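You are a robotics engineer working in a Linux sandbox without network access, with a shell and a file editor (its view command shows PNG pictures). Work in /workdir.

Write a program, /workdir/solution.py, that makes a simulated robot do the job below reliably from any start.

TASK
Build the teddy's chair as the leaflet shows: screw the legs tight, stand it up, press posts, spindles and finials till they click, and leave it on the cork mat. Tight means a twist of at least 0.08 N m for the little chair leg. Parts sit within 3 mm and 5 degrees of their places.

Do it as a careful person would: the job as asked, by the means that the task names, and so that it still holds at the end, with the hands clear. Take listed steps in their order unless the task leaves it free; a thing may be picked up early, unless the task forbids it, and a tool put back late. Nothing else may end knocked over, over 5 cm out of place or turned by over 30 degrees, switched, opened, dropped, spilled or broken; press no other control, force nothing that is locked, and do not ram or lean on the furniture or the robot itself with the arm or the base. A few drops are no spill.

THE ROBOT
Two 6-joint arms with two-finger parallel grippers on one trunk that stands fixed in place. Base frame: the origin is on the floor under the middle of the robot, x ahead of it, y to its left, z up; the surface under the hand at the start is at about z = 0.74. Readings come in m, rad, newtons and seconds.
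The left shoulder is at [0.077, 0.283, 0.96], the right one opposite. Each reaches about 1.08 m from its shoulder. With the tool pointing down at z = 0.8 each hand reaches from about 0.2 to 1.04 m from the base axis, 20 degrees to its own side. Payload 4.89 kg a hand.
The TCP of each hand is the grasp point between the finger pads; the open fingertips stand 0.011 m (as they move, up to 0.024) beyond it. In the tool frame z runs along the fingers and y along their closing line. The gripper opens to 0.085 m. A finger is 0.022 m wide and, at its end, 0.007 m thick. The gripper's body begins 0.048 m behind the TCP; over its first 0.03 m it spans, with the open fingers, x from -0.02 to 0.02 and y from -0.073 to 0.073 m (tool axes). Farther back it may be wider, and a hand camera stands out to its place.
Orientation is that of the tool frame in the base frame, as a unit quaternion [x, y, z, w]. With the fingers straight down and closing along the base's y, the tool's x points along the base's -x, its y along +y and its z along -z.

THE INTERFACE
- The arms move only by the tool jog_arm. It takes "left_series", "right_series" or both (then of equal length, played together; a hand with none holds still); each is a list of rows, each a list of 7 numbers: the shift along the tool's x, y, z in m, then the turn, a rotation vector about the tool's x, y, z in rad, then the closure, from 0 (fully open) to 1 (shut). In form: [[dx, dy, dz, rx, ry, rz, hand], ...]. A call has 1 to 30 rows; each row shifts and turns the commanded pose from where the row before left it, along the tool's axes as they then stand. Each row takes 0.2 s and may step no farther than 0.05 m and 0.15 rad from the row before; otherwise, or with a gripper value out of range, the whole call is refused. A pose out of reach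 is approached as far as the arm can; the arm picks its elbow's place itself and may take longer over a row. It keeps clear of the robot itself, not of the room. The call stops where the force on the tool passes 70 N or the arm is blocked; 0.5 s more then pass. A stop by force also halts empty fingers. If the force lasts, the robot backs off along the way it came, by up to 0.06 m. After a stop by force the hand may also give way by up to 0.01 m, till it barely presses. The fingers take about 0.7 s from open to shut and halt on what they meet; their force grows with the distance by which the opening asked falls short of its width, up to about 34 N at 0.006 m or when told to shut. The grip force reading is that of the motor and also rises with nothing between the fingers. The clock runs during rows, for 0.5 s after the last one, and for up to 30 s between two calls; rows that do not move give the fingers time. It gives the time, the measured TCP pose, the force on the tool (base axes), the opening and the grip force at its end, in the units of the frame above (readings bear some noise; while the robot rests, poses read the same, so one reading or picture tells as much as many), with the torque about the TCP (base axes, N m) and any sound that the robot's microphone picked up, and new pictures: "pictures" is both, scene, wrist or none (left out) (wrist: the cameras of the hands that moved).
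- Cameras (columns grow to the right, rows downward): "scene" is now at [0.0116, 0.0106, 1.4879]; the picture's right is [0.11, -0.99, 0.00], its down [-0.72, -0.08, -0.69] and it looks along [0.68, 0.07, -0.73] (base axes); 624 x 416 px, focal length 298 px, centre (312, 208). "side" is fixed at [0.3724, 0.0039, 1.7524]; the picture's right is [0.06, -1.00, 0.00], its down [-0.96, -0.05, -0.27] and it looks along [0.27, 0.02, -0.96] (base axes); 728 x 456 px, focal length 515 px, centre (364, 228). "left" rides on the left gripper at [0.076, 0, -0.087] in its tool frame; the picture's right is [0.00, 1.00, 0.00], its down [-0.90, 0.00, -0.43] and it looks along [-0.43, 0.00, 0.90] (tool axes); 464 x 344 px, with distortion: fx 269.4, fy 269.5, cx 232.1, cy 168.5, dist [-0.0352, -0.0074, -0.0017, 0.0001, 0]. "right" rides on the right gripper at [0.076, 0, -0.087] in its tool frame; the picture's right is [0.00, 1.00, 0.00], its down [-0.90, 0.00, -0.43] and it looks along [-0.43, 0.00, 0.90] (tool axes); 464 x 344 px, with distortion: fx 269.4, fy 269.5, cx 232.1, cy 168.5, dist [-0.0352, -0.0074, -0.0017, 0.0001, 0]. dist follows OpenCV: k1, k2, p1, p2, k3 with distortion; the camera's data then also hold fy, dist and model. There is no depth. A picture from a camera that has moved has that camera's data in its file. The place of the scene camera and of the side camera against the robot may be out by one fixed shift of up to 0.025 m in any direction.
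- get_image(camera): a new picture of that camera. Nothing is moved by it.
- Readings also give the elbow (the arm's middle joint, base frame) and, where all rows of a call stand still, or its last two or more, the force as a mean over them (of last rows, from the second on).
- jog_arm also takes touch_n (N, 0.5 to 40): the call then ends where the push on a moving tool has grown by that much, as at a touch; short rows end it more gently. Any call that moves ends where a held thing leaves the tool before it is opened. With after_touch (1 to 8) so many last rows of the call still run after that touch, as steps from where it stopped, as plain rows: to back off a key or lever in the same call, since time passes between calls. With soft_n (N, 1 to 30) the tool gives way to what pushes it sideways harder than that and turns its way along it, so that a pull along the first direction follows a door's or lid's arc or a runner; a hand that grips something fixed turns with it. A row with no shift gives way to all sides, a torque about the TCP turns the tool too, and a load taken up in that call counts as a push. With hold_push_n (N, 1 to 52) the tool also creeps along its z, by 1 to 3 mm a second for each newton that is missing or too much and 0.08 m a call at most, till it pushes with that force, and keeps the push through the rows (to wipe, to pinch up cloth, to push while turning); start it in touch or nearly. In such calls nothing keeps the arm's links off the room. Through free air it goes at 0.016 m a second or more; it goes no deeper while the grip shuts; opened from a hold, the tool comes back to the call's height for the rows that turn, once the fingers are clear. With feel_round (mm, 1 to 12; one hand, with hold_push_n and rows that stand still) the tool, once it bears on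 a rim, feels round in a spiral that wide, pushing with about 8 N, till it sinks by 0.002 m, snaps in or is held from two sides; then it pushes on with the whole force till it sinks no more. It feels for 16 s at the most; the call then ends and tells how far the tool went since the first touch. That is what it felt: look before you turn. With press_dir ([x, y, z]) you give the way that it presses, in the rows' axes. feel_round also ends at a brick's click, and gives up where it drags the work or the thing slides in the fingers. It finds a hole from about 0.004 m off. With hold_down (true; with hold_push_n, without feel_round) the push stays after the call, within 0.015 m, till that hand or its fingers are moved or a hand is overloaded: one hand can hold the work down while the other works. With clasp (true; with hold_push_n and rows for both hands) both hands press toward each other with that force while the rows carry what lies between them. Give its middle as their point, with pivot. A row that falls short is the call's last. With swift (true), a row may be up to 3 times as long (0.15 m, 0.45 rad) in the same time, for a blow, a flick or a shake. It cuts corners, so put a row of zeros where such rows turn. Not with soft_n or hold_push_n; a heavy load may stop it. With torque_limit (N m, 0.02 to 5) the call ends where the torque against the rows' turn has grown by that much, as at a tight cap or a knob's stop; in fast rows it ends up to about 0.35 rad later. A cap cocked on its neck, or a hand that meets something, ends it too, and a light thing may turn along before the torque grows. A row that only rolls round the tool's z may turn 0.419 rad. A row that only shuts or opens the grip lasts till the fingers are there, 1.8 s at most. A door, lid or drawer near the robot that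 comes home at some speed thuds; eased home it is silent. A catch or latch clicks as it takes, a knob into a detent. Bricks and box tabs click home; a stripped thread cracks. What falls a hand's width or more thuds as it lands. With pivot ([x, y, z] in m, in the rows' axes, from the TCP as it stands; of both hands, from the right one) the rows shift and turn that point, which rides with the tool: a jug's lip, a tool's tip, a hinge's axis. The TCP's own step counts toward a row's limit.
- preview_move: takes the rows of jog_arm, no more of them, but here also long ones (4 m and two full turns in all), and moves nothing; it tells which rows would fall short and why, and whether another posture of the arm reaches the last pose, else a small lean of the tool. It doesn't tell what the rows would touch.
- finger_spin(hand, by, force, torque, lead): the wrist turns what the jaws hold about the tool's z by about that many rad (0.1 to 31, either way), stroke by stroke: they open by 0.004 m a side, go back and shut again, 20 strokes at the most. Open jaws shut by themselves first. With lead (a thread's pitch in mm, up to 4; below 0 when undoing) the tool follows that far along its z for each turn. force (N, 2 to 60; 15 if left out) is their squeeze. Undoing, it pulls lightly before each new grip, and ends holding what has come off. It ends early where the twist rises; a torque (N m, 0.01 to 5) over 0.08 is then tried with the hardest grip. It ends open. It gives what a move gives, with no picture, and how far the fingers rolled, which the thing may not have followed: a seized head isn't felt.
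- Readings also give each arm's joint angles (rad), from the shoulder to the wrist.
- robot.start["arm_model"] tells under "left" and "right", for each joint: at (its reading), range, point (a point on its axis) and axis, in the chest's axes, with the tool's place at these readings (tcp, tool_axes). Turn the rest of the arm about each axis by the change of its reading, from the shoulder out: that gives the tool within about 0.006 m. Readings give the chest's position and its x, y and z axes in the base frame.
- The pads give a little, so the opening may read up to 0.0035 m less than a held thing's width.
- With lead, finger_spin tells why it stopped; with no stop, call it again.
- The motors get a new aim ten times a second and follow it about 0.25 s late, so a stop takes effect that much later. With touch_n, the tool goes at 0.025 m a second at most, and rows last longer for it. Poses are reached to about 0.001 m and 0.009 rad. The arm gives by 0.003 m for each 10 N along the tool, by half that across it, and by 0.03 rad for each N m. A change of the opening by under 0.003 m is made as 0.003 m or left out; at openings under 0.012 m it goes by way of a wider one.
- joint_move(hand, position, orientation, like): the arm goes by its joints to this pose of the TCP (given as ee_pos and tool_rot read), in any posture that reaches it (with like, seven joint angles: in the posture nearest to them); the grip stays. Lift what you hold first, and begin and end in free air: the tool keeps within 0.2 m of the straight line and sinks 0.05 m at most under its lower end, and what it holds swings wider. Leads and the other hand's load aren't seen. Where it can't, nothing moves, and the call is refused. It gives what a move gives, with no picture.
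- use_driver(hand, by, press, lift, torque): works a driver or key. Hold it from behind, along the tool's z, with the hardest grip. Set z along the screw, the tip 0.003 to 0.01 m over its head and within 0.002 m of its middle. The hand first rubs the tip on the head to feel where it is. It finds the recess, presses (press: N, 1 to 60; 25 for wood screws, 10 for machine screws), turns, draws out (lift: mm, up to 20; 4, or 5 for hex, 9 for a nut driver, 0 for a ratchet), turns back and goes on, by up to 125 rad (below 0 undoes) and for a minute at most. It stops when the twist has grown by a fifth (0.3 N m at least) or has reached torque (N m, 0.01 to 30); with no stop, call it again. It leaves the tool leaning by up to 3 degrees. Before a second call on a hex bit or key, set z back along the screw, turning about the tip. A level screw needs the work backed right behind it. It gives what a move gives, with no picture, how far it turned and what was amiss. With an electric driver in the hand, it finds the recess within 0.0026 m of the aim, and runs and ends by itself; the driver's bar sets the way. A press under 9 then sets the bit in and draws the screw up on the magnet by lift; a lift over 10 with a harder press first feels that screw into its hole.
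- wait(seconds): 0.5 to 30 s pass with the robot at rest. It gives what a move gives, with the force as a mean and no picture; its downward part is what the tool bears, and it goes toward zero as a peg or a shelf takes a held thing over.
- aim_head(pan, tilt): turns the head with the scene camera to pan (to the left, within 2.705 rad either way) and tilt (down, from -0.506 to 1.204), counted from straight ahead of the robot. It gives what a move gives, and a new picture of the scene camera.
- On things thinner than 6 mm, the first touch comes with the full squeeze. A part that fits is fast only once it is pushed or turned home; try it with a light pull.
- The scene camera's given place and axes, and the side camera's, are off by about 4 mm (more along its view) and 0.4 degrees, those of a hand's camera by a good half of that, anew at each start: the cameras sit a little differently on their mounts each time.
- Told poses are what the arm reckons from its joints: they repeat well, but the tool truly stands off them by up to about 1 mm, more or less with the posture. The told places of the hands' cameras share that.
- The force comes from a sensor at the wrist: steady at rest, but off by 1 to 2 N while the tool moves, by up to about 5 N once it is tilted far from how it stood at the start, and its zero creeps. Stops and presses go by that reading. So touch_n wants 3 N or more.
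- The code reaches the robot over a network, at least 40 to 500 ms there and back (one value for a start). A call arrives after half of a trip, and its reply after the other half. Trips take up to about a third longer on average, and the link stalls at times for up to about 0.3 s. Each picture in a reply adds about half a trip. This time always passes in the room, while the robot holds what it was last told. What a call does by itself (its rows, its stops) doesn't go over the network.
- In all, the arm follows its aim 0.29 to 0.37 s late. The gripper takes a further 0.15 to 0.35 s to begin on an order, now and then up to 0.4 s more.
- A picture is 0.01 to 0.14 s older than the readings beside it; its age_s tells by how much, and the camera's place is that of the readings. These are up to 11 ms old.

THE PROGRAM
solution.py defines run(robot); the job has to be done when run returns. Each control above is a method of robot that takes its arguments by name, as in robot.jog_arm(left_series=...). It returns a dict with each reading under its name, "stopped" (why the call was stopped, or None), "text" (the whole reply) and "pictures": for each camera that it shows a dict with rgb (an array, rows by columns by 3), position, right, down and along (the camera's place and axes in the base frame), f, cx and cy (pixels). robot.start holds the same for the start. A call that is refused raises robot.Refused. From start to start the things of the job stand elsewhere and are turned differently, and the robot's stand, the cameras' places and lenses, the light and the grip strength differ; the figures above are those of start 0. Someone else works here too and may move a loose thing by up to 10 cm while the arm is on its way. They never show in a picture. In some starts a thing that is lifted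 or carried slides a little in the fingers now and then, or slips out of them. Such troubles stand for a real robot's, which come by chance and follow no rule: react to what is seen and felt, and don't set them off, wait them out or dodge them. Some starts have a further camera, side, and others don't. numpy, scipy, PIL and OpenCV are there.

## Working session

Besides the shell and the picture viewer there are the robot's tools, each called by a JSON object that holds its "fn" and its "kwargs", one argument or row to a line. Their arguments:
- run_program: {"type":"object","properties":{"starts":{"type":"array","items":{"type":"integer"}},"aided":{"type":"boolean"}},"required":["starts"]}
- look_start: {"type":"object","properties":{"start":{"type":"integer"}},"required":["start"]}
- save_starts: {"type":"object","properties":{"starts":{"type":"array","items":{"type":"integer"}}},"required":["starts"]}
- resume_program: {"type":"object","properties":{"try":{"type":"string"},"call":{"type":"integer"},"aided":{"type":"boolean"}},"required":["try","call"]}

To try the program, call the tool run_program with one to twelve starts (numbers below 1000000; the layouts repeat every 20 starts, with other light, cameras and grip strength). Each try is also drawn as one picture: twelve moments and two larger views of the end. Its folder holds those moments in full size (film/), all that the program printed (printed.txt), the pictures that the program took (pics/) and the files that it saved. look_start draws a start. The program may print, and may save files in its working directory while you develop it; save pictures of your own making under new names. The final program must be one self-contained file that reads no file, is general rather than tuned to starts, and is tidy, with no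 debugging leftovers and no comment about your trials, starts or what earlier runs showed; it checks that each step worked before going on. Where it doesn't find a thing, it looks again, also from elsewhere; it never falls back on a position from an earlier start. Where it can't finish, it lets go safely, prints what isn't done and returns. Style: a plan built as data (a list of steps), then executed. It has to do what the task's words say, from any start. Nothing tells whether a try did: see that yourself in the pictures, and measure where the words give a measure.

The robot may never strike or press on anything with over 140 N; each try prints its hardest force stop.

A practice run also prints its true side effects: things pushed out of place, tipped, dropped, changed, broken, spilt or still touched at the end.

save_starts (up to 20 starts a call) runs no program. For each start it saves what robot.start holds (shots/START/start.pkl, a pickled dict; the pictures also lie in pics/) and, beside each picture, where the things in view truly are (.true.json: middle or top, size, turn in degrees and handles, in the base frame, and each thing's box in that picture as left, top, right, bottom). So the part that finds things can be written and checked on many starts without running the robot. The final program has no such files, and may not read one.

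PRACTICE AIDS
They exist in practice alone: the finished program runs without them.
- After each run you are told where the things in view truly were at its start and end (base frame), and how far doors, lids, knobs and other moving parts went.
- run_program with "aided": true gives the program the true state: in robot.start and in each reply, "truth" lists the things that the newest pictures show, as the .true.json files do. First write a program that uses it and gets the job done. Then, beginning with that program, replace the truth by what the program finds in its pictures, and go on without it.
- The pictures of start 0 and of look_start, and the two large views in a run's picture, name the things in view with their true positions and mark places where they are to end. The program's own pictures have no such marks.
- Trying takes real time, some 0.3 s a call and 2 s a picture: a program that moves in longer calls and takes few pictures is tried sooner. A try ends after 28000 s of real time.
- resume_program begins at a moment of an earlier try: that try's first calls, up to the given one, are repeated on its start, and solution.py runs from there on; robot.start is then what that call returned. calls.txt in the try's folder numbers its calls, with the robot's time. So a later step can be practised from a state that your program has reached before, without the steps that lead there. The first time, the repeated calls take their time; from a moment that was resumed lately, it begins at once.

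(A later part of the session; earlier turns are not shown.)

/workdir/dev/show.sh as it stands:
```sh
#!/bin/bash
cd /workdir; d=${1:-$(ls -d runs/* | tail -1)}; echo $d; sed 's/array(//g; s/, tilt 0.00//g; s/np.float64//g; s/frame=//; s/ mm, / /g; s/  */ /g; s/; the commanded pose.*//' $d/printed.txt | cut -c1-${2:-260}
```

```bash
        check(not reply["stopped"], f"the {self.side} arm met something: {reply['stopped']}")

    def look(self):
        reply = self.play([self.row()], pictures="wrist")
        return View(reply["pictures"][self.side], self.tool, self.mount, self.opening)
''')
p='/workdir/dev/p1_vision.py'; s=open(p).read()
s=s.replace("from collections import namedtuple","import re\nfrom collections import namedtuple")
open(p,'w').write(s)

open('/workdir/dev/p4_job.py','w').write('''

# ---------------------------------------------------------------- the job

PARKING_HEIGHT = 1.08
STROKE = 2.8
THREAD_TURN, THREAD_DEPTH = 25.1, 4 * MM
SNAP_DEPTH = 2 * MM
ELBOW_UP = [0.0, 0.0, 0.0, 1.8, 1.8, 1.57, 0.0]
HAND_LEVEL = [0.0, 0.0, 0.0, 2.0, 0.4, -1.57, 1.57]


class Job:
    """What is known of the table, and the things that can be done on it."""

    def __init__(self, robot):
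        self.body = Body(robot)
        self.left, self.right = Arm(self.body, "left"), Arm(self.body, "right")
        self.parts = kit()
        self.trays, self.mat, self.seat = {}, None, None
        self.standing = False

    # ---- where things are

    def arm_for(self, part):
        return self.left if part.side == "left" else self.right

    def frame_of(self, part):
        arm = self.arm_for(part)
        if arm.load is part:
            return arm.tool @ arm.held
        if part.fitted:
            return self.seat @ part.home
        return part.stray or self.trays[part.side] @ part.slot

    def parts_on_seat(self):
        return [part for part in self.parts if part.fitted and (part.kind is not LEG or not self.standing)]

    def blinds(self, frame, but=()):
        """The parts near frame that may hide it, in that frame."""
        known = [part for part in self.parts if part not in but and (part.kind is not LEG or not self.standing)]
        return [(part.kind.shape, frame.inverse() @ self.frame_of(part)) for part in known
                if self.frame_of(part).distance_to(frame) < 0.22]

    def chair_model(self):
        members = self.parts_on_seat()
        seat = SEAT_FACE if self.standing else SEAT_UNDERSIDE
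        return Model([(seat, Frame())] + [(part.kind.shape, part.home) for part in members],
                     self.blinds(self.seat, members))

    def clear_height(self, arm):
        """The height at which the hand, with what it carries, passes over everything."""
        tops = [self.frame_of(part).origin[2] + part.kind.shape.top for part in self.parts
                if part is not arm.load and (part.kind is not LEG or not self.standing)]
        below = FINGER_REACH if arm.load is None else max(FINGER_REACH, arm.held.origin[2] - arm.load.kind.shape.bottom)
        return max(*tops, self.seat.origin[2]) + below + 20 * MM

    def go(self, arm, target):
        self.park(self.right if arm is self.left else self.left)
        arm.travel(target, self.clear_height(arm))

    def park(self, arm):
        place = Frame([0.5, arm.sign * 0.5, PARKING_HEIGHT], pointing_down())
        if not arm.is_at(place):
            arm.travel(place, max(PARKING_HEIGHT, self.clear_height(arm) if self.seat else 0))

    # ---- getting to know the table

    def survey(self):
        """Finds the mat and the trays roughly, with the head camera."""
        self.park(self.left)
        self.park(self.right)
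        for pan, tilt in ((0.0, 0.85), (0.2, 0.7), (-0.2, 1.0)):
            view = View(self.body.do("aim_head", pan=pan, tilt=tilt)["pictures"]["scene"])
            chart = Map(view, np.array([0.7, 0, TABLE + 10 * MM]), np.array([0.3, 0.75]), 4 * MM)
            middle = chart.seen & np.all(np.abs(chart.points[..., :2] - [0.72, 0]) < [0.2, 0.55], axis=-1)
            blue, green = (tint - np.median(tint[middle]) for tint in tints(chart.rgb))
            mat, share = match_rectangle(chart, (green < -0.14) & (blue < -0.15), MAT_SIZE)
            shares = [share]
            for arm in (self.left, self.right):
                side = arm.sign * (chart.points[..., 1] - mat.origin[1]) > 0
                tray, share = match_rectangle(chart, (blue > 0.35) & (green < blue) & side, TRAY_SIZE)
                self.trays[arm.side] = tray.at_height(TRAY_TOP)
                shares.append(share)
            log("survey", mat, self.trays, np.array(shares))
            if min(shares) > 0.4:
                self.mat = mat.at_height(MAT_TOP)
                self.seat = self.mat.raised(SEAT_THICKNESS)
                return
        raise Trouble("the mat and the trays are not to be seen")

    def find_seat(self, arm):
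        """Looks for the seat all about where it was, from one place after another."""
        for aside in (0, 90, -90):
            place = self.seat.origin + mm(0, aside, 170 if self.standing else 240)
            self.go(arm, arm.within_reach(Frame(place.clip(max=[2, 2, 1.15]), pointing_down(arm.bearing(place)))))
            view = arm.look()
            fit = find_level([view], self.chair_model(), self.seat, 130 * MM, 44)
            fit = max((find_level([view], self.chair_model(), fit.frame @ Frame.level((0, 0, 0), yaw), 6 * MM, 2)
                       for yaw in (0, 180)), key=lambda found: found.share)
            log("find seat", fit, self.seat)
            if fit.share > 0.55:
                self.seat = fit.frame
                return
        raise Trouble("the seat is not to be seen")

    def calibrate(self, side):
        """Finds how a hand camera truly sits, from views of the seat's holes all round."""
        arm = self.left if side == "left" else self.right
        arm.aim_opening(FULL_OPENING)
        self.find_seat(arm)
        views, sights = [], []
        for yaw, height in ((-70, 190), (-120, 95), (0, 95), (120, 95), (70, 190)):
            axes = pointing_down(arm.bearing(self.seat.origin) + yaw)
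            arm.travel(arm.within_reach(Frame(self.seat.origin + mm(0, 0, height), axes)), 0.0)
            view = arm.look()
            seat = find_level([view], Model.of(SEAT_UNDERSIDE), self.seat, 12 * MM, 2).frame
            for k, hole in enumerate(LEG_HOLES * [1, 1, 0], 1):
                fit = fit_outline([view], Model.of(SEAT_UNDERSIDE, groups=slice(k, k + 1)), seat, SHIFT, (2.5, 1.5))
                if fit.shares[0] > 0.8:
                    sights.append((view, hole, view.project(fit.frame(hole))))
            views.append(view)
        check(len(sights) >= 12, "too few of the seat's holes were seen")

        def unpack(values):
            mount = Frame(CAMERA_PLACE + values[:3], CAMERA_AXES @ Rotation.from_rotvec(values[3:6]).as_matrix())
            return mount, self.seat @ Frame.level([*values[6:8], 0], np.degrees(values[8]))

        def misses(values):
            mount, seat = unpack(values)
            errors = [view.project(seat(hole), view.tool @ mount) - pixel for view, hole, pixel in sights]
            return np.r_[np.ravel(errors), values[:3] * 0.2 / (2 * MM), values[3:6] * 0.2 / 0.005]

        result = least_squares(misses, np.zeros(9), loss="soft_l1", f_scale=0.3, x_scale=MM)
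        log("calib", arm.side, len(sights), result.x[:3] / MM, np.degrees(result.x[3:6]), np.percentile(np.abs(result.fun), [50, 80, 100]))
        check(np.percentile(np.abs(result.fun), 80) < 0.6, "the views of the seat do not agree")
        arm.mount, self.seat = unpack(result.x)
        for view in views:
            view.camera = view.tool @ arm.mount
        on_mat = [(SEAT_UNDERSIDE, self.mat.inverse() @ self.seat)]
        fit = find_level(views, Model.of(MAT), self.mat, 45 * MM, 6)
        log("mat", fit, self.seat); truth()
        if fit.share > 0.3:
            self.mat = fit.frame

    def find_tray(self, side):
        arm = self.left if side == "left" else self.right
        for aside in (0, 80, -80):
            tray = self.trays[side]
            self.go(arm, arm.within_reach(Frame(tray(mm(0, aside, 240)), pointing_down(tray.yaw, -15))))
            view = arm.look()
            chart = Map(view, tray.origin, 0.25, 2.5 * MM)
            blue, green = tints(chart.rgb)
            warm = np.percentile(blue[chart.seen], 35)
            tray, _ = match_rectangle(chart, (blue > warm + 0.35) & (green - blue < 0.4), TRAY_SIZE)
            fit = find_level([view], Model.of(TRAY, self.blinds(tray)), tray, 12 * MM, 4)
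            log("tray", side, fit)
            if fit.share > 0.5:
                self.trays[side] = fit.frame
                return
        raise Trouble(f"the {side} tray is not to be seen")

    # ---- taking a part

    def locate(self, part):
        """Looks at the part from above and gives its frame."""
        arm, kind = self.arm_for(part), part.kind
        guess = self.frame_of(part)
        above = guess @ self.grip_for(part, guess).at_height(max(kind.shape.top + 45 * MM, 110 * MM))
        self.go(arm, arm.within_reach(above))
        view = arm.look()
        tray = self.trays[part.side]
        fit = fit_outline([view], Model.of(TRAY, self.blinds(tray)), tray)
        log("tray", round(fit.share, 2), (fit.frame(part.slot.origin) - tray(part.slot.origin)) / MM)
        if fit.share > 0.6:
            self.trays[part.side] = fit.frame
        guess = self.frame_of(part)
        blinds = self.blinds(guess, [part]) + [(TRAY, guess.inverse() @ self.trays[part.side])]
        turning = 0 if isinstance(kind.shape, Lathe) else 6
        fit = find_level([view], Model.of(kind.shape, blinds), guess, 6 * MM, turning)
        log("part", kind.name, round(fit.share, 2), guess.local(fit.frame.origin) / MM, round(wrap(fit.frame.yaw - guess.yaw), 2))
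        check(fit.share > 0.45, f"a {kind.name} is not where it was")
        return guess if turning == 0 and guess.distance_to(fit.frame) < 1.5 * MM else fit.frame

    def grip_for(self, part, frame):
        """The part's usual grip, or the opposite one where the wrist cannot turn that far."""
        if abs(self.arm_for(part).twist_for(frame @ part.grip)) < ROLL_RANGE:
            return part.grip
        return Frame.level((0, 0, 0), 180) @ part.grip

    def pick(self, part):
        arm, kind = self.arm_for(part), part.kind
        arm.aim_opening(kind.width + 18 * MM)
        frame = self.locate(part)
        grip = self.grip_for(part, frame)
        arm.move(frame @ grip.at_height(max(kind.shape.top, kind.hold) + FINGER_REACH + 8 * MM), frame @ grip, pace=0.025)
        arm.settle(frame @ grip)
        width = arm.grip(0)
        log("grip", width)
        if abs(width - kind.width) > 2.5 * MM:
            arm.grip(kind.width + 18 * MM)
            raise Trouble(f"the hand did not get a good hold of a {kind.name}")
        arm.load = part
        arm.held = Frame(arm.tool.local(frame.origin) * [1, 0, 1], grip.axes.T)
        arm.slide(UP * 24 * MM, 6 * MM)
        return grip is part.grip

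    def fetch(self, part):
        """Takes the part up with the camera on its proper side, setting it down turned if need be."""
        arm = self.arm_for(part)
        while arm.load is not part and not self.pick(part):
            spare = self.trays[part.side] @ Frame.level(mm(50, 22, 0), 90)
            down = spare @ arm.held.inverse()
            arm.travel(down.raised(8 * MM), down.origin[2] + 40 * MM)
            check(arm.lower_to(down.origin[2] - 4 * MM), f"a {part.kind.name} found no rest on the tray")
            part.stray = spare
            self.let_go(arm)

    def let_go(self, arm):
        part, frame = arm.load, self.frame_of(arm.load)
        arm.grip(part.kind.width + 14 * MM)
        arm.load = None
        top = frame.origin[2] + part.kind.shape.top
        arm.slide(UP * (top + FINGER_REACH + 12 * MM - arm.tool.origin[2]), 20 * MM)

    # ---- fitting a part

    def tool_at_home(self, part):
        return self.seat @ part.home @ self.arm_for(part).held.inverse()

    def follow_seat(self, arm, view):
        fit = find_level([view], self.chair_model(), self.seat, 10 * MM, 6)
        log("seat", round(fit.share, 2), fit.frame, self.seat.local(fit.frame.origin) / MM)
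        if fit.share > 0.55:
            self.seat = fit.frame
        else:
            self.find_seat(arm)
        return fit.share > 0.55

    def follow_load(self, arm, view):
        """Sees how the part now sits in the fingers."""
        kind = arm.load.kind
        free = (0, 2, 4) if isinstance(kind.shape, Lathe) else (0, 1, 4, 5)
        fit = fit_outline([view], Model.of(kind.shape), view.tool @ arm.held, free, reaches=(3, 1.5, 1))
        held = view.tool.inverse() @ fit.frame
        log("held", round(fit.share, 2), arm.held.origin / MM, (held.origin - arm.held.origin) / MM, np.degrees(Rotation.from_matrix(arm.held.axes.T @ held.axes).as_rotvec()), arm.opening); truth(arm)
        if kind is ARMREST:
            fit = fit_outline([view], Model.of(kind.shape, groups=slice(2, 4)), fit.frame, SHIFT, (1, 0.8))
            arm.held = view.tool.inverse() @ fit.frame

    def bring(self, part):
        """Fetches the part and holds it a little over its place, with both freshly seen."""
        arm = self.arm_for(part)
        self.fetch(part)
        for _ in range(2):
            self.go(arm, arm.within_reach(self.tool_at_home(part).raised(part.kind.lead + 22 * MM)))
            view = arm.look()
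            if self.follow_seat(arm, view):
                break
        else:
            raise Trouble("the seat is not seen well enough")
        self.follow_load(arm, view)
        above = self.tool_at_home(part).raised(part.kind.lead + 5 * MM)
        arm.move(above, pace=0.02)
        arm.settle(above, arm.held.origin)

    def set_in(self, part, rest):
        """Brings the part and lowers it until it rests about so high over its place."""
        arm = self.arm_for(part)
        self.bring(part)
        home = self.tool_at_home(part).origin[2]
        free = arm.reading("force")[2]
        touched = arm.lower_to(home - 3 * MM)
        log("touch", touched, (arm.tool.origin - self.tool_at_home(part).origin) / MM)
        if touched and arm.tool.origin[2] > home + rest + 2.5 * MM:
            arm.play([arm.row()] * 6, hold_push_n=8, feel_round=3)
            log("felt", (arm.tool.origin - self.tool_at_home(part).origin) / MM)
        check(touched and arm.tool.origin[2] < home + rest + 2.5 * MM, f"a {part.kind.name} did not go in")
        return free

    def screw_in(self, part):
        arm = self.arm_for(part)
        self.set_in(part, THREAD_DEPTH)
        home, turned = self.tool_at_home(part), 0.0
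        for _ in range(9):
            start = arm.roll
            tight = arm.play(arm.rolling(STROKE - start), hold_push_n=9, torque_limit=0.16)["stopped"]
            turned += arm.roll - start
            log("turned", round(turned, 2), (arm.tool.origin - home.origin) / MM, arm.reading("ft_torque"), tight)
            if tight:
                break
            arm.grip(30 * MM)
            arm.play(arm.rolling(-STROKE - arm.roll))
            rise = THREAD_DEPTH * max(0, 1 - turned / THREAD_TURN)
            arm.settle(Frame(home.origin + UP * rise, pointing_down(arm.tool.yaw)))
            arm.grip(0)
        check(tight and arm.tool.origin[2] < home.origin[2] + 2 * MM, "a leg did not come tight")
        part.fitted = True
        self.let_go(arm)

    def press_in(self, part):
        """Presses the part until it clicks: by the grip, then with shut fingers on its top."""
        arm, clicks = self.arm_for(part), self.body.clicks
        if not part.fitted:
            free = self.set_in(part, SNAP_DEPTH)
            self.press(arm, (13, 21), clicks, free)
            part.fitted = True
            self.let_go(arm)
        if self.body.clicks == clicks:
            top = self.seat @ part.home @ part.grip.at_height(part.kind.shape.top + FINGER_REACH)
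            arm.travel(top.raised(16 * MM), self.clear_height(arm))
            self.follow_seat(arm, arm.look())
            top = self.seat @ part.home @ part.grip.at_height(part.kind.shape.top + FINGER_REACH)
            arm.grip(0)
            arm.move(top.raised(8 * MM))
            arm.settle(top.raised(8 * MM))
            free = arm.reading("force")[2]
            check(arm.lower_to(top.origin[2] - 4 * MM), f"a {part.kind.name} is not in its place")
            self.press(arm, (25, 33, 42, 52), clicks, free)
            arm.slide(UP * 20 * MM, 10 * MM)
        check(self.body.clicks > clicks, f"a {part.kind.name} did not click")

    def press(self, arm, forces, clicks, free):
        for force in forces:
            if self.body.clicks > clicks:
                break
            arm.push(force)
            log("push", force, arm.tool.origin / MM, arm.reading("force"))
        arm.ease_off(free)

    def thread_on(self, part):
        """Lowers an armrest over its back post, aiming through its hole, and onto its arm post."""
        arm = self.arm_for(part)
        self.bring(part)
        post = self.seat @ part.home @ Frame(BIG_HOLE - UP * ARMREST_HEIGHT)

        def over(height, aside=(0, 0)):
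            return post @ Frame([*aside, height] - BIG_HOLE) @ arm.held.inverse()

        def height():
            return post.local(arm.tool(hole))[2]

        hole = arm.held(BIG_HOLE)
        arm.lower_to(over(140 * MM).origin[2], touch=3)
        view = arm.look()
        self.follow_load(arm, view)
        hole = arm.held(BIG_HOLE)
        peg = Model.of(POST_HEAD_SHAPE, [(ARMREST_SHAPE, post.inverse() @ view.tool @ arm.held)])
        fit = fit_outline([view], peg, post, SHIFT, (1.5, 1, 0.8))
        log("peg", round(fit.share, 2), post.local(fit.frame.origin) / MM)
        if fit.share > 0.6 and post.distance_to(fit.frame) < 1.5 * MM:
            post = fit.frame
        arm.lower_to(over(RAIL_HEIGHT + 3 * MM).origin[2], touch=3)
        angles = np.radians(np.arange(0, 360, 60))
        for aside in [(0, 0), (0, 0), *0.6 * MM * np.c_[np.cos(angles), np.sin(angles)]]:
            arm.settle(over(RAIL_HEIGHT + 2.5 * MM, aside), hole, 0.25 * MM, tries=10)
            free, blocked = arm.upward_force(), False
            while height() > RAIL_HEIGHT - 2.5 * MM and not blocked:
                blocked = arm.upward_force(0.8 * MM) - free > 1.2
                trace("step", post.local(arm.tool(hole)) / MM)
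            log("thread", post.local(arm.tool(hole)) / MM, blocked)
            if not blocked:
                break
            arm.slide(UP * 2.5 * MM, 3 * MM)
        check(not blocked, "an armrest does not pass over its post")
        for _ in range(3):
            arm.lower_to(over(ARMREST_HEIGHT - 3 * MM).origin[2], touch=3, pace=2 * MM)
            log("down", post.local(arm.tool(hole)) / MM, arm.reading("force")[2] - free)
            if height() < ARMREST_HEIGHT + 2 * MM:
                break
        check(height() < ARMREST_HEIGHT + 2 * MM, "an armrest did not go down onto its posts")
        self.press(arm, (8,), self.body.clicks, free)
        part.fitted = True
        self.let_go(arm)

    def lay_on(self, part):
        arm = self.arm_for(part)
        free = self.set_in(part, 0.0)
        self.press(arm, (10,), self.body.clicks, free)
        part.fitted = True
        self.let_go(arm)

    # ---- moving the whole chair

    def take_by_leg(self, arm, yaw):
        """Grips the first leg of the upturned chair and gives the tool's frame in the seat's."""
        leg = self.parts[0]
        grasp = Frame(self.seat(leg.home(leg.grip.origin)), pointing_down(yaw))
        arm.aim_opening(45 * MM)
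        self.go(arm, grasp.raised(85 * MM))
        check(self.follow_seat(arm, arm.look()), "the seat has moved")
        grasp = Frame(self.seat(leg.home(leg.grip.origin)), pointing_down(yaw))
        arm.move(grasp.raised(75 * MM), grasp, pace=0.025)
        arm.settle(grasp)
        check(abs(arm.grip(0) - LEG.width) < 2.5 * MM, "the hand did not get a good hold of a leg")
        return self.seat.inverse() @ arm.tool

    def draw_near(self):
        """Brings the seat nearer where the left arm could not work at all of its holes."""
        arm, place = self.left, self.seat
        far = min(self.parts[:4], key=lambda leg: arm.spare_reach(place(leg.home.origin)))
        hover = place @ far.home.raised(LEG.hold + LEG.lead + 25 * MM)
        shift = arm.within_reach(hover, 12 * MM).origin - hover.origin
        if np.linalg.norm(shift) < 3 * MM:
            return
        hold = self.take_by_leg(arm, place.yaw + 40)
        arm.slide(UP * 8 * MM, 2 * MM)
        arm.slide(shift, 5 * MM)
        check(arm.lower_to((place @ hold).origin[2] - 4 * MM), "the seat found no rest")
        self.seat = place.shifted(shift)
        arm.grip(45 * MM)
        arm.slide(UP * 80 * MM, 25 * MM)

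    def standing_place(self):
        """Where on the mat both arms reach the standing chair, its back toward the robot."""
        shifts = grid(60 * MM, 60 * MM, 0, step=5 * MM)
        places = []
        for yaw in range(145, 190, 5):
            chair = Frame.level(self.mat.origin + UP * (LEG_SHAPE.top + SEAT_THICKNESS), yaw)
            feet = self.mat.local(chair(LEG_HOLES) + shifts[:, None])[..., :2]
            border = (MAT_SIZE / 2 - np.abs(feet)).min(axis=(1, 2))
            spare = np.min([self.arm_for(part).spare_reach(
                chair(part.home.origin) + UP * (part.kind.hold + part.kind.lead + 22 * MM) + shifts)
                for part in self.parts[4:]], axis=0)
            merit = border + 3 * np.minimum(spare - 14 * MM, 0) - abs(yaw - 165) * 0.2 * MM
            places.append((merit.max(), chair.shifted(shifts[np.argmax(merit)]), border[np.argmax(merit)], spare[np.argmax(merit)]))
        log("place", max(places, key=lambda place: place[0]))
        return max(places, key=lambda place: place[0])[1]

    def stand_up(self):
        """The right hand lifts the chair by a leg; the left takes the seat's edge and turns it over."""
        left, right = self.left, self.right
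        chair = self.standing_place()
        hanging = chair.at_height(0.88)
        level = pointing_down(chair.yaw - 180, 90) @ turn("z", 90)
        leg = self.parts[0].home.origin
        options = []
        for side, change in itertools.product((90, -90), (hanging.yaw - self.seat.yaw) % 360 - np.array([0, 360])):
            yaw = self.seat.yaw + np.degrees(np.arctan2(leg[1], leg[0])) + side
            twist = wrap(yaw - right.bearing(self.seat(leg)))
            options.append((max(abs(twist), abs(twist + change)), yaw, change))
        _, yaw, change = min(options)
        hold = self.take_by_leg(right, yaw)
        left.swing_to(Frame([0.55, 0.35, PARKING_HEIGHT], pointing_down(-20, 90) @ turn("z", 90)), HAND_LEVEL)
        right.slide(UP * 30 * MM, 5 * MM)
        log("lifted", right.reading("force"), right.reading("ft_torque")); truth()
        start = self.seat.at_height(hanging.origin[2])
        right.move(*[Frame.level(start.origin + share * (hanging.origin - start.origin), start.yaw + share * change) @ hold
                     for share in np.linspace(0, 1, 7)], pace=0.025)
        log("turned", right.reading("force"), right.reading("ft_torque")); truth()
        edge = Frame(hanging(mm(45, 0, -9)), level)
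        back = edge.shifted(-level[:, 2] * 0.1)
        left.aim_opening(60 * MM)
        left.move(back.at_height(PARKING_HEIGHT), back)
        left.look()
        left.move(edge, pace=0.02)
        check(abs(left.grip(0) - SEAT_THICKNESS) < 2.5 * MM, "the left hand did not get hold of the seat")
        log("grip", left.opening, left.reading("force"), right.reading("force")); truth()
        right.grip(45 * MM)
        right.slide(UP * 80 * MM, 30 * MM)
        self.park(right)
        left.move(edge.at_height(0.93), pace=0.02)
        left.play([left.row(spin=(0, 0, np.pi / 20))] * 20)
        log("rolled", left.opening); truth()
        home = Frame(chair(mm(45, 0, -9)), level @ turn("z", 180))
        left.move(home.raised(10 * MM), pace=0.02)
        left.settle(home.raised(10 * MM), tolerance=MM)
        left.lower_to(home.origin[2] - 10 * MM, pace=2 * MM)
        log("down", (left.tool.origin - home.origin) / MM); truth()
        self.seat, self.standing = chair, True
        left.grip(45 * MM)
        left.slide(-level[:, 2] * 0.1, 0.02)
        left.move(left.tool.at_height(PARKING_HEIGHT),
                  Frame([0.55, 0.35, PARKING_HEIGHT], pointing_down(-20, 90) @ turn("z", -90)))
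        left.swing_to(Frame([0.5, 0.5, PARKING_HEIGHT], pointing_down()), ELBOW_UP)
        self.find_seat(right)

    def inspect(self):
        self.find_seat(self.left)
        truth()
        self.park(self.left)

    # ---- after trouble

    def recover(self):
        """Lifts both hands clear, and forgets a part that is no longer between the fingers."""
        for arm in (self.left, self.right):
            arm.play([arm.row()] * 3)
            if arm.load and arm.opening < arm.load.kind.width / 2:
                arm.load = None
            rise = self.clear_height(arm) - arm.tool.origin[2]
            if rise > 0:
                arm.slide(UP * rise, 10 * MM)


# ---------------------------------------------------------------- the plan

Step = namedtuple("Step", "name action arguments")
ATTEMPTS = 3


def make_plan(job):
    ways = {LEG: ("screw in", job.screw_in), ARMREST: ("put on", job.thread_on), RAIL: ("put on", job.lay_on)}
    fitting = []
    for number, part in enumerate(job.parts, 1):
        verb, action = ways.get(part.kind, ("press in", job.press_in))
        fitting.append(Step(f"{verb} part {number} ({part.kind.name})", action, (part,)))
    return [
        Step("find the mat and the trays", job.survey, ()),
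        Step("set up the right camera", job.calibrate, ("right",)),
        Step("find the right tray", job.find_tray, ("right",)),
        Step("set up the left camera", job.calibrate, ("left",)),
        Step("find the left tray", job.find_tray, ("left",)),
        fitting[0],
        Step("bring the seat within reach", job.draw_near, ()),
        *fitting[1:4],
        Step("stand the chair up", job.stand_up, ()),
        *fitting[4:],
        Step("look the chair over", job.inspect, ()),
    ]


def carry_out(job, step):
    for attempt in range(ATTEMPTS):
        try:
            if attempt:
                job.recover()
            step.action(*step.arguments)
            return True
        except Trouble as trouble:
            print(f"{step.name}: {trouble}")
            log("TROUBLE"); truth(wide=True)
    return False


def run(robot):
    job = Job(robot)
    plan = make_plan(job)
    start = restore(job)
    for index, step in enumerate(plan):
        if index < start: continue
        log("STEP", index, step.name)
        if not carry_out(job, step):
            print("Not done:", "; ".join(step.name for step in plan[index:]))
            return
        checkpoint(index + 1)
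    print("The chair is built and stands on the mat.")
''')
p='/workdir/dev/p1_vision.py'; s=open(p).read()
s=s.replace("import re\n","import itertools\nimport re\n")
open(p,'w').write(s)
p='/workdir/dev/p3_parts.py'; s=open(p).read()
s=s.replace("ARMREST_HEIGHT, RAIL_HEIGHT, RAIL_THICKNESS = mm(60, 125, 26)","ARMREST_HEIGHT, RAIL_HEIGHT, RAIL_THICKNESS = mm(60, 125, 26)")
open(p,'w').write(s)

open('/workdir/dev/devtools.py','w').write('''

import pickle, time
np.set_printoptions(precision=2, suppress=True, linewidth=250, legacy="1.25")
DEV = {"job": None, "calls": 0, "truth": [], "t0": time.time()}
def log(*a):
    j = DEV["job"]
    print(f"#{DEV['calls']} t={j.body.readings['time_s']}", *a)
def trace(*a):
    print(f"#{DEV['calls']}", *a, file=open("trace.txt", "a"))
def _c(t): return np.array(t.get("centre", t.get("top")))
def truth(arm=None, wide=False):
    j = DEV["job"]
    if "truth" not in j.body.robot.start: return
    if arm is not None:
        f = arm.tool @ arm.held; sh = arm.load.kind.shape
        c = f([0, 0, (sh.top + sh.bottom + (8 * MM if arm.load.kind is RAIL else 0)) / 2])
        near = [t for t in DEV["truth"] if np.linalg.norm(_c(t) - c) < 0.04 and t["name"].split()[-1] == arm.load.kind.name.split()[-1]]
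        seat = [t for t in DEV["truth"] if "seat" in t["name"]]
        print("    TRUEHELD", [((_c(t) - c) @ arm.tool.axes / MM, t.get("tilt")) for t in near], "seat", [((_c(t) - j.seat.origin) / MM, round(wrap(t["yaw"] + 90 - j.seat.yaw, 180), 1), t.get("tilt")) for t in seat])
        return
    r = j.body.do("get_image", camera="scene")
    c = j.seat.origin
    print("    TRUE", [(t["name"].split()[-1], [int(round(v*1000)) for v in _c(t)], t["yaw"], t.get("tilt")) for t in r["truth"] if wide or (np.hypot(*(_c(t)-c)[:2]) < 0.15 and (j.parts[-1].fitted or t["name"].split()[-1] in ("seat", "mat")))])
_do = Body.do
def _counted(self, control, **kw):
    DEV["calls"] += 1
    r = _do(self, control, **kw)
    if r.get("truth"): DEV["truth"] = r["truth"]
    for l in r["text"].split("\\n"):
        if any(w in l.lower() for w in ("sound", "click", "thud", "crack", "heard", "slid", "left the")): log("TEXT", l[:200])
    return r
Body.do = _counted
_look = Arm.look
def _saved(self, *a, **k):
    v = _look(self, *a, **k)
    pickle.dump({"side": self.side, "picture": self.body.readings["pictures"][self.side], "tool": (self.tool.origin, self.tool.axes), "mount": (self.mount.origin, self.mount.axes), "opening": self.opening, "truth": DEV["truth"], "state": _state()}, open(f"v{DEV['calls']:04d}.pkl", "wb"))
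    return v
Arm.look = _saved
def _plain(x):
    if isinstance(x, Frame): return ("F", x.origin.tolist(), x.axes.tolist())
    if isinstance(x, np.ndarray): return ("A", x.tolist())
    if isinstance(x, Part): return ("P", DEV["job"].parts.index(x))
    if isinstance(x, dict): return {k: _plain(v) for k, v in x.items()}
    if isinstance(x, list): return [_plain(v) for v in x]
    if isinstance(x, (np.floating, np.integer, np.bool_)): return x.item()
    return x
def _back(x):
    if isinstance(x, tuple) and x and x[0] == "F": return Frame(x[1], x[2])
    if isinstance(x, tuple) and x and x[0] == "A": return np.array(x[1])
    if isinstance(x, tuple) and x and x[0] == "P": return DEV["job"].parts[x[1]]
    if isinstance(x, dict): return {k: _back(v) for k, v in x.items()}
    if isinstance(x, list): return [_back(v) for v in x]
    return x
def _fields(o, skip): return {k: _plain(v) for k, v in vars(o).items() if k not in skip}
def _state():
    j = DEV["job"]
    return {"job": _fields(j, ("body", "left", "right", "parts")), "left": _fields(j.left, ("body",)), "right": _fields(j.right, ("body",)),
            "parts": [_fields(p, ("kind", "slot", "home", "grip", "side")) for p in j.parts]}
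def _load(job, state):
    DEV["job"] = job
    for o, d in [(job, state["job"]), (job.left, state["left"]), (job.right, state["right"]), *zip(job.parts, state["parts"])]:
        for k, v in d.items(): setattr(o, k, _back(v))
def checkpoint(index):
    open(f"state_{DEV['calls']:04d}.txt", "w").write(repr((DEV["calls"], index, _state())))
def restore(job):
    DEV["job"] = job
    if STATE is None: return 0
    DEV["calls"], index, state = STATE
    _load(job, state)
    return index
''')
open('/workdir/dev/build.sh','w').write('''#!/bin/bash
# build.sh [statefile] [tail.py]
cd /workdir
{ cat dev/p[0-9]*.py dev/devtools.py; if [ -n "$1" ]; then echo "STATE = $(cat $1)"; else echo "STATE = None"; fi; [ -n "$2" ] && cat $2; } > solution.py
python3 -m py_compile solution.py && echo built
''')
# state for call 520 of try 013 in the new form
old=eval(open('/workdir/runs/013_start0/state_0520.txt').read())[2]
import numpy as np
c,s_=np.cos(np.radians(162.9)),np.sin(np.radians(162.9))
st={"job":{"trays":old["trays"],"mat":old["mat"],"seat":("F",[.6741,.0699,.887],[[float(c),float(-s_),0],[float(s_),float(c),0],[0,0,1]]),"standing":True},
    "left":old["left"][1],"right":old["right"][1],"parts":[{"fitted":i<8} for i in range(16)]}
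open('/workdir/tmp/s520.txt','w').write(repr((520,15,st)))
EOF
bash dev/build.sh tmp/s520.txt && python3 -m pyflakes solution.py 2>/dev/null | head
```

```text
built
```

{"fn": "resume_program", "kwargs": {
  "try": "013_start0",
  "call": 520,
  "aided": true
}}

```text
start 0: the program ran to its end; ended at 1060 s after 145 calls; force stops 0; side effects: none; picture: runs/017_start0/film.png
truly, at the start (base frame, m): cork mat top [0.718, 0.102, 0.744], turned -110.0 degrees; little chair seat middle [0.718, 0.102, 0.753], turned 70.0 degrees; armrest middle [0.729, 0.32, 0.773], turned -90.0 degrees; armrest middle [0.64, 0.408, 0.773], turned 0.0 degrees; top rail middle [0.58, -0.255, 0.777], turned -90.0 degrees; little chair leg middle [0.769, 0.443, 0.818], turned -90.0 degrees; little chair leg middle [0.769, 0.378, 0.818], turned -90.0 degrees; little chair leg middle [0.704, 0.443, 0.818], turned -90.0 degrees; little chair leg middle [0.704, 0.378, 0.818], turned -90.0 degrees; back post middle [0.76, -0.195, 0.824], turned -90.0 degrees; back post middle [0.76, -0.315, 0.824], turned -90.0 degrees; short arm post middle [0.645, -0.195, 0.789], turned -90.0 degrees; short arm post middle [0.645, -0.315, 0.789], turned -90.0 degrees; back spindle middle [0.703, -0.195, 0.821], turned -90.0 degrees; back spindle middle [0.73, -0.255, 0.821], turned -90.0 degrees; back spindle middle [0.703, -0.315, 0.821], turned -90.0 degrees
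truly, at the end (base frame, m): little chair seat middle [0.675, 0.07, 0.878], turned 72.0 degrees; armrest middle [0.689, 0.136, 0.952], turned 73.0 degrees; armrest middle [0.649, 0.01, 0.952], turned 72.0 degrees; top rail middle [0.58, -0.255, 0.777], turned -90.0 degrees; little chair leg middle [0.65, 0.129, 0.811], turned -112.0 degrees; little chair leg middle [0.62, 0.037, 0.811], turned -108.0 degrees; back post middle [0.64, 0.151, 0.951], turned -107.0 degrees; back post middle [0.6, 0.025, 0.951], turned -108.0 degrees; short arm post middle [0.729, 0.122, 0.916], turned 163.0 degrees; short arm post middle [0.688, -0.003, 0.916], turned -19.0 degrees; back spindle middle [0.63, 0.118, 0.949], turned -18.0 degrees; back spindle middle [0.642, 0.024, 0.749], turned 15.0 degrees; back spindle middle [0.62, 0.088, 0.949], turned -18.0 degrees; finial middle [0.587, 0.433, 0.772], turned -90.0 degrees; finial middle [0.586, 0.343, 0.772], turned -90.0 degrees; spindle rack middle [0.67, -0.255, 0.75], turned -90.0 degrees
 (right hand): the held thing left the tool; the commanded pose is now the measured one
press in part 13 (spindle): the right hand lost what it held
#651 t=1039.3 TROUBLE
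    TRUE [('seat', [675, 70, 878], 72.0, 0), ('armrest', [689, 136, 952], 73.0, 0), ('armrest', [649, 10, 952], 72.0, 0), ('rail', [580, -255, 777], -90.0, 0), ('leg', [650, 129, 811], -112.0, 0), ('leg', [620, 37, 811], -108.0, 0), ('post', [640, 151, 951], -107.0, 0), ('post', [600, 25, 951], -108.0, 0), ('post', [729, 122, 916], 163.0, 0), ('post', [688, -3, 916], -19.0, 0), ('spindle', [630, 118, 949], -18.0, 0), ('spindle', [642, 24, 749], 15.0, 91), ('spindle', [620, 88, 949], -18.0, 0), ('finial', [587, 433, 772], -90.0, 0), ('finial', [586, 343, 772], -90.0, 0), ('rack', [685, 388, 754], -90.0, 0)]
#658 t=1051.0 tray 1.0 [0.11 0.05 0.  ]
#658 t=1051.0 part spindle 0.07 [3.64 3.52 0.  ] 0.0
press in part 13 (spindle): a spindle is not where it was
#658 t=1051.0 TROUBLE
    TRUE [('seat', [675, 70, 878], 72.0, 0), ('armrest', [689, 136, 952], 73.0, 0), ('armrest', [649, 10, 952], 72.0, 0), ('rail', [580, -255, 777], -90.0, 0), ('leg', [650, 129, 811], -112.0, 0), ('leg', [620, 37, 811], -108.0, 0), ('post', [640, 151, 951], -107.0, 0), ('post', [600, 25, 951], -108.0, 0), ('post', [729, 122, 916], 163.0, 0), ('post', [688, -3, 916], -19.0, 0), ('spindle', [630, 118, 949], -18.0, 0), ('spindle', [642, 24, 749], 15.0, 91), ('spindle', [620, 88, 949], -18.0, 0), ('finial', [587, 433, 772], -90.0, 0), ('finial', [586, 343, 772], -90.0, 0), ('rack', [670, -255, 750], -90.0, 0)]
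#664 t=1059.5 tray 1.0 [0.02 0.15 0.  ]
#664 t=1059.5 part spindle 0.08 [7.84 3.22 0.  ] 0.0
press in part 13 (spindle): a spindle is not where it was
#664 t=1059.5 TROUBLE
    TRUE [('seat', [675, 70, 878], 72.0, 0), ('armrest', [689, 136, 952], 73.0, 0), ('armrest', [649, 10, 952], 72.0, 0), ('rail', [580, -255, 777], -90.0, 0), ('leg', [650, 129, 811], -112.0, 0), ('leg', [620, 37, 811], -108.0, 0), ('post', [640, 151, 951], -107.0, 0), ('post', [600, 25, 951], -108.0, 0), ('post', [729, 122, 916], 163.0, 0), ('post', [688, -3, 916], -19.0, 0), ('spindle', [630, 118, 949], -18.0, 0), ('spindle', [642, 24, 749], 15.0, 91), ('spindle', [620, 88, 949], -18.0, 0), ('finial', [587, 433, 772], -90.0, 0), ('finial', [586, 343, 772], -90.0, 0), ('rack', [670, -255, 750], -90.0, 0)]
Not done: press in part 13 (spindle); put on part 14 (top rail); press in part 15 (finial); press in part 16 (finial); look the chair over
```

```bash
cd /workdir; bash dev/show.sh "" 250
```

```text
runs/017_start0
#520 t=818.9 STEP 15 put on part 9 (armrest)
#525 t=830.3 tray 0.99 [0.17 0.21 0. ]
#525 t=830.3 part armrest 0.86 [0.04 0.29 0. ] -0.02
#527 t=833.9 grip 0.0257
#530 t=842.1 seat 0.82 [674.3 70.2 887. ] yaw 162.38 [-0.1 -0.32 0. ]
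#530 t=842.1 held 0.83 [-0.22 -0. 21.6 ] [ 0.04 -0.13 -0. ] [ 0. -0.69 0.1 ] 0.0257
 TRUEHELD [([ 0.41, -0.59, -0.3 ]), 0)] seat [([-0.29, -0.18, -9. ]), -0.4, 0)]
#533 t=845.9 held 0.79 [-0.25 -0.12 21.6 ] [ 0.06 -0.03 -0. ] [-0. -0.02 -0.04] 0.0257
 TRUEHELD [([ 0.83, -0.64, -0.01]), 1)] seat [([-0.29, -0.18, -9. ]), -0.4, 0)]
#533 t=845.9 peg 1.0 [ 0.02 -0.35 0. ]
#551 t=867.8 thread [ 0.46 -0.15 122.23] False
#553 t=875.7 down [-0.74 -0.01 60.13] 0.96
#554 t=877.6 push 8 [648.4 9. 968.8] [-1.6 1. 8.5]
#558 t=881.8 STEP 16 put on part 10 (armrest)
#560 t=886.4 tray 0.98 [-0.52 -0.51 0. ]
#560 t=886.4 part armrest 0.94 [0.21 0.09 0. ] -0.13
#562 t=890.2 grip 0.0257
#569 t=907.1 tray 1.0 [ 0.69 -0.02 0. ]
#569 t=907.1 part armrest 0.86 [-4.18 0.02 0. ] -0.02
#571 t=911.1 grip 0.0257
#574 t=917.4 seat 0.92 [674.9 70.5 887. ] yaw 162.44 [-0.47 -0.49 0. ]
#574 t=917.4 held 0.87 [ 0.22 0. 24. ] [ 0.1 -0.16 -0. ] [ 0. -0.47 -0.44] 0.0257
 TRUEHELD [([-0.35, -0.46, -0.2 ]), 0)] seat [([ 0.11, -0.5 , -9. ]), -0.4, 0)]
#578 t=922.1 held 0.81 [ 0.28 -0.12 24. ] [-0.02 -0.02 0. ] [ 0. -0.13 0.02] 0.0257
 TRUEHELD [([-0.04, 0.36, 0.4 ]), 0)] seat [([ 0.11, -0.5 , -9. ]), -0.4, 0)]
#578 t=922.1 peg 0.67 [ 0.35 -0.14 0. ]
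#597 t=945.5 thread [ -0.34 -0.4 121.95] False
#599 t=953.3 down [-0.24 -0.05 60.85] 0.94
#600 t=955.2 push 8 [688.8 135.6 971.2] [-1.7 0.4 8.2]
#604 t=959.3 STEP 17 press in part 11 (spindle)
#607 t=966.4 tray 1.0 [-0.12 0.3 0. ]
#607 t=966.4 part spindle 0.94 [0.09 0.22 0. ] 0.0
#613 t=973.1 grip 0.0106
#616 t=980.5 seat 0.86 [675. 70.2 887. ] yaw 162.32 [-0.25 0.28 0. ]
#616 t=980.5 held 0.94 [-0.24 0. 91.9 ] [ 1.22 -0. -3.61] [-0. 2.15 -0. ] 0.0106
 TRUEHELD [([-0.11, -0.02, -0.3 ]), 0)] seat [([-0.04, -0.16, -9. ]), -0.3, 0)]
#619 t=986.2 touch True [ 0.28 -0.23 1.4 ]
#620 t=988.1 push 13 [630. 118.3 979.9] [ 0.5 0.3 12.8]
#621 t=990.0 TEXT heard: snap
#621 t=990.0 push 21 [629.6 118.3 977.5] [-0.2 0.6 18.7]
#626 t=995.6 STEP 18 press in part 12 (spindle)
#628 t=1000.0 tray 1.0 [ 0.15 -0.43 0. ]
#628 t=1000.0 part spindle 0.89 [ 0.69 -0.13 0. ] 0.0
#631 t=1004.0 grip 0.0106
#634 t=1011.5 seat 0.88 [674.9 70. 887. ] yaw 162.10 [0.12 0.16 0. ]
#634 t=1011.5 held 0.69 [ 0.24 0. 91.8 ] [-3.01 0. 5.86] [ 0. -2.46 -0. ] 0.0106
 TRUEHELD [([ 0.23, 0.23, -1.1 ]), 0)] seat [([ 0.12, -0.04, -9. ]), -0.1, 0)]
#638 t=1018.4 touch True [ 0.64 -0.69 1.4 ]
#639 t=1020.2 TEXT heard: snap
#639 t=1020.2 push 13 [620.4 88.3 978.5] [-0.7 -0.4 13.2]
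#644 t=1025.9 STEP 19 press in part 13 (spindle)
#646 t=1030.3 tray 1.0 [-0.15 0.19 0. ]
#646 t=1030.3 part spindle 0.84 [ 0.63 -0.01 0. ] 0.0
#649 t=1034.3 grip 0.0106
#651 t=1039.3 TEXT heard: thud, thud
#651 t=1039.3 TEXT stopped in row 15 (right hand): the held thing left the tool
press in part 13 (spindle): the right hand lost what it held
#651 t=1039.3 TROUBLE
 TRUE [('seat', [675, 70, 878], 72.0, 0), ('armrest', [689, 136, 952], 73.0, 0), ('armrest', [649, 10, 952], 72.0, 0), ('rail', [580, -255, 777], -90.0, 0), ('leg', [650, 129, 811], -112.0, 0), ('leg', [620, 37, 811], -108.0, 0), ('post', [640, 151, 
#658 t=1051.0 tray 1.0 [0.11 0.05 0. ]
#658 t=1051.0 part spindle 0.07 [3.64 3.52 0. ] 0.0
press in part 13 (spindle): a spindle is not where it was
#658 t=1051.0 TROUBLE
 TRUE [('seat', [675, 70, 878], 72.0, 0), ('armrest', [689, 136, 952], 73.0, 0), ('armrest', [649, 10, 952], 72.0, 0), ('rail', [580, -255, 777], -90.0, 0), ('leg', [650, 129, 811], -112.0, 0), ('leg', [620, 37, 811], -108.0, 0), ('post', [640, 151, 
#664 t=1059.5 tray 1.0 [0.02 0.15 0. ]
#664 t=1059.5 part spindle 0.08 [7.84 3.22 0. ] 0.0
press in part 13 (spindle): a spindle is not where it was
#664 t=1059.5 TROUBLE
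 TRUE [('seat', [675, 70, 878], 72.0, 0), ('armrest', [689, 136, 952], 73.0, 0), ('armrest', [649, 10, 952], 72.0, 0), ('rail', [580, -255, 777], -90.0, 0), ('leg', [650, 129, 811], -112.0, 0), ('leg', [620, 37, 811], -108.0, 0), ('post', [640, 151, 
Not done: press in part 13 (spindle); put on part 14 (top rail); press in part 15 (finial); press in part 16 (finial); look the chair over
```

```bash
cd /workdir && ls && ls dev runs && wc -l dev/p*.py dev/devtools.py && cat dev/build.sh && nproc
```

```text
__pycache__
dev
pics
runs
shots
solution.py
start0
tmp
dev:
ba1.py
build.sh
devtools.py
e1.py
e10.py
e11.py
e12.py
e2.py
e3.py
e4.py
e5.py
e6.py
e7.py
e8.py
e9.py
lib0.py
mont.py
off.py
old
p1_vision.py
p2_arm.py
p3_parts.py
p4_job.py
profs.py
profs2.py
reach.py
show.sh
t1.py
views.py
vis.py

runs:
002_start0
003_start0
004_start0
005_start0
006_start0
007_start0
008_start0
009_start0
010_start0
011_start0
011_start20
011_start3
011_start5
012_start0
013_start0
014_start0
015_start0
016_start0
017_start0
  431 dev/p1_vision.py
  192 dev/p2_arm.py
   88 dev/p3_parts.py
  547 dev/p4_job.py
   14 dev/profs.py
    8 dev/profs2.py
   71 dev/devtools.py
 1351 total
#!/bin/bash
# build.sh [statefile] [tail.py]
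cd /workdir
{ cat dev/p[0-9]*.py dev/devtools.py; if [ -n "$1" ]; then echo "STATE = $(cat $1)"; else echo "STATE = None"; fi; [ -n "$2" ] && cat $2; } > solution.py
python3 -m py_compile solution.py && echo built
2
```

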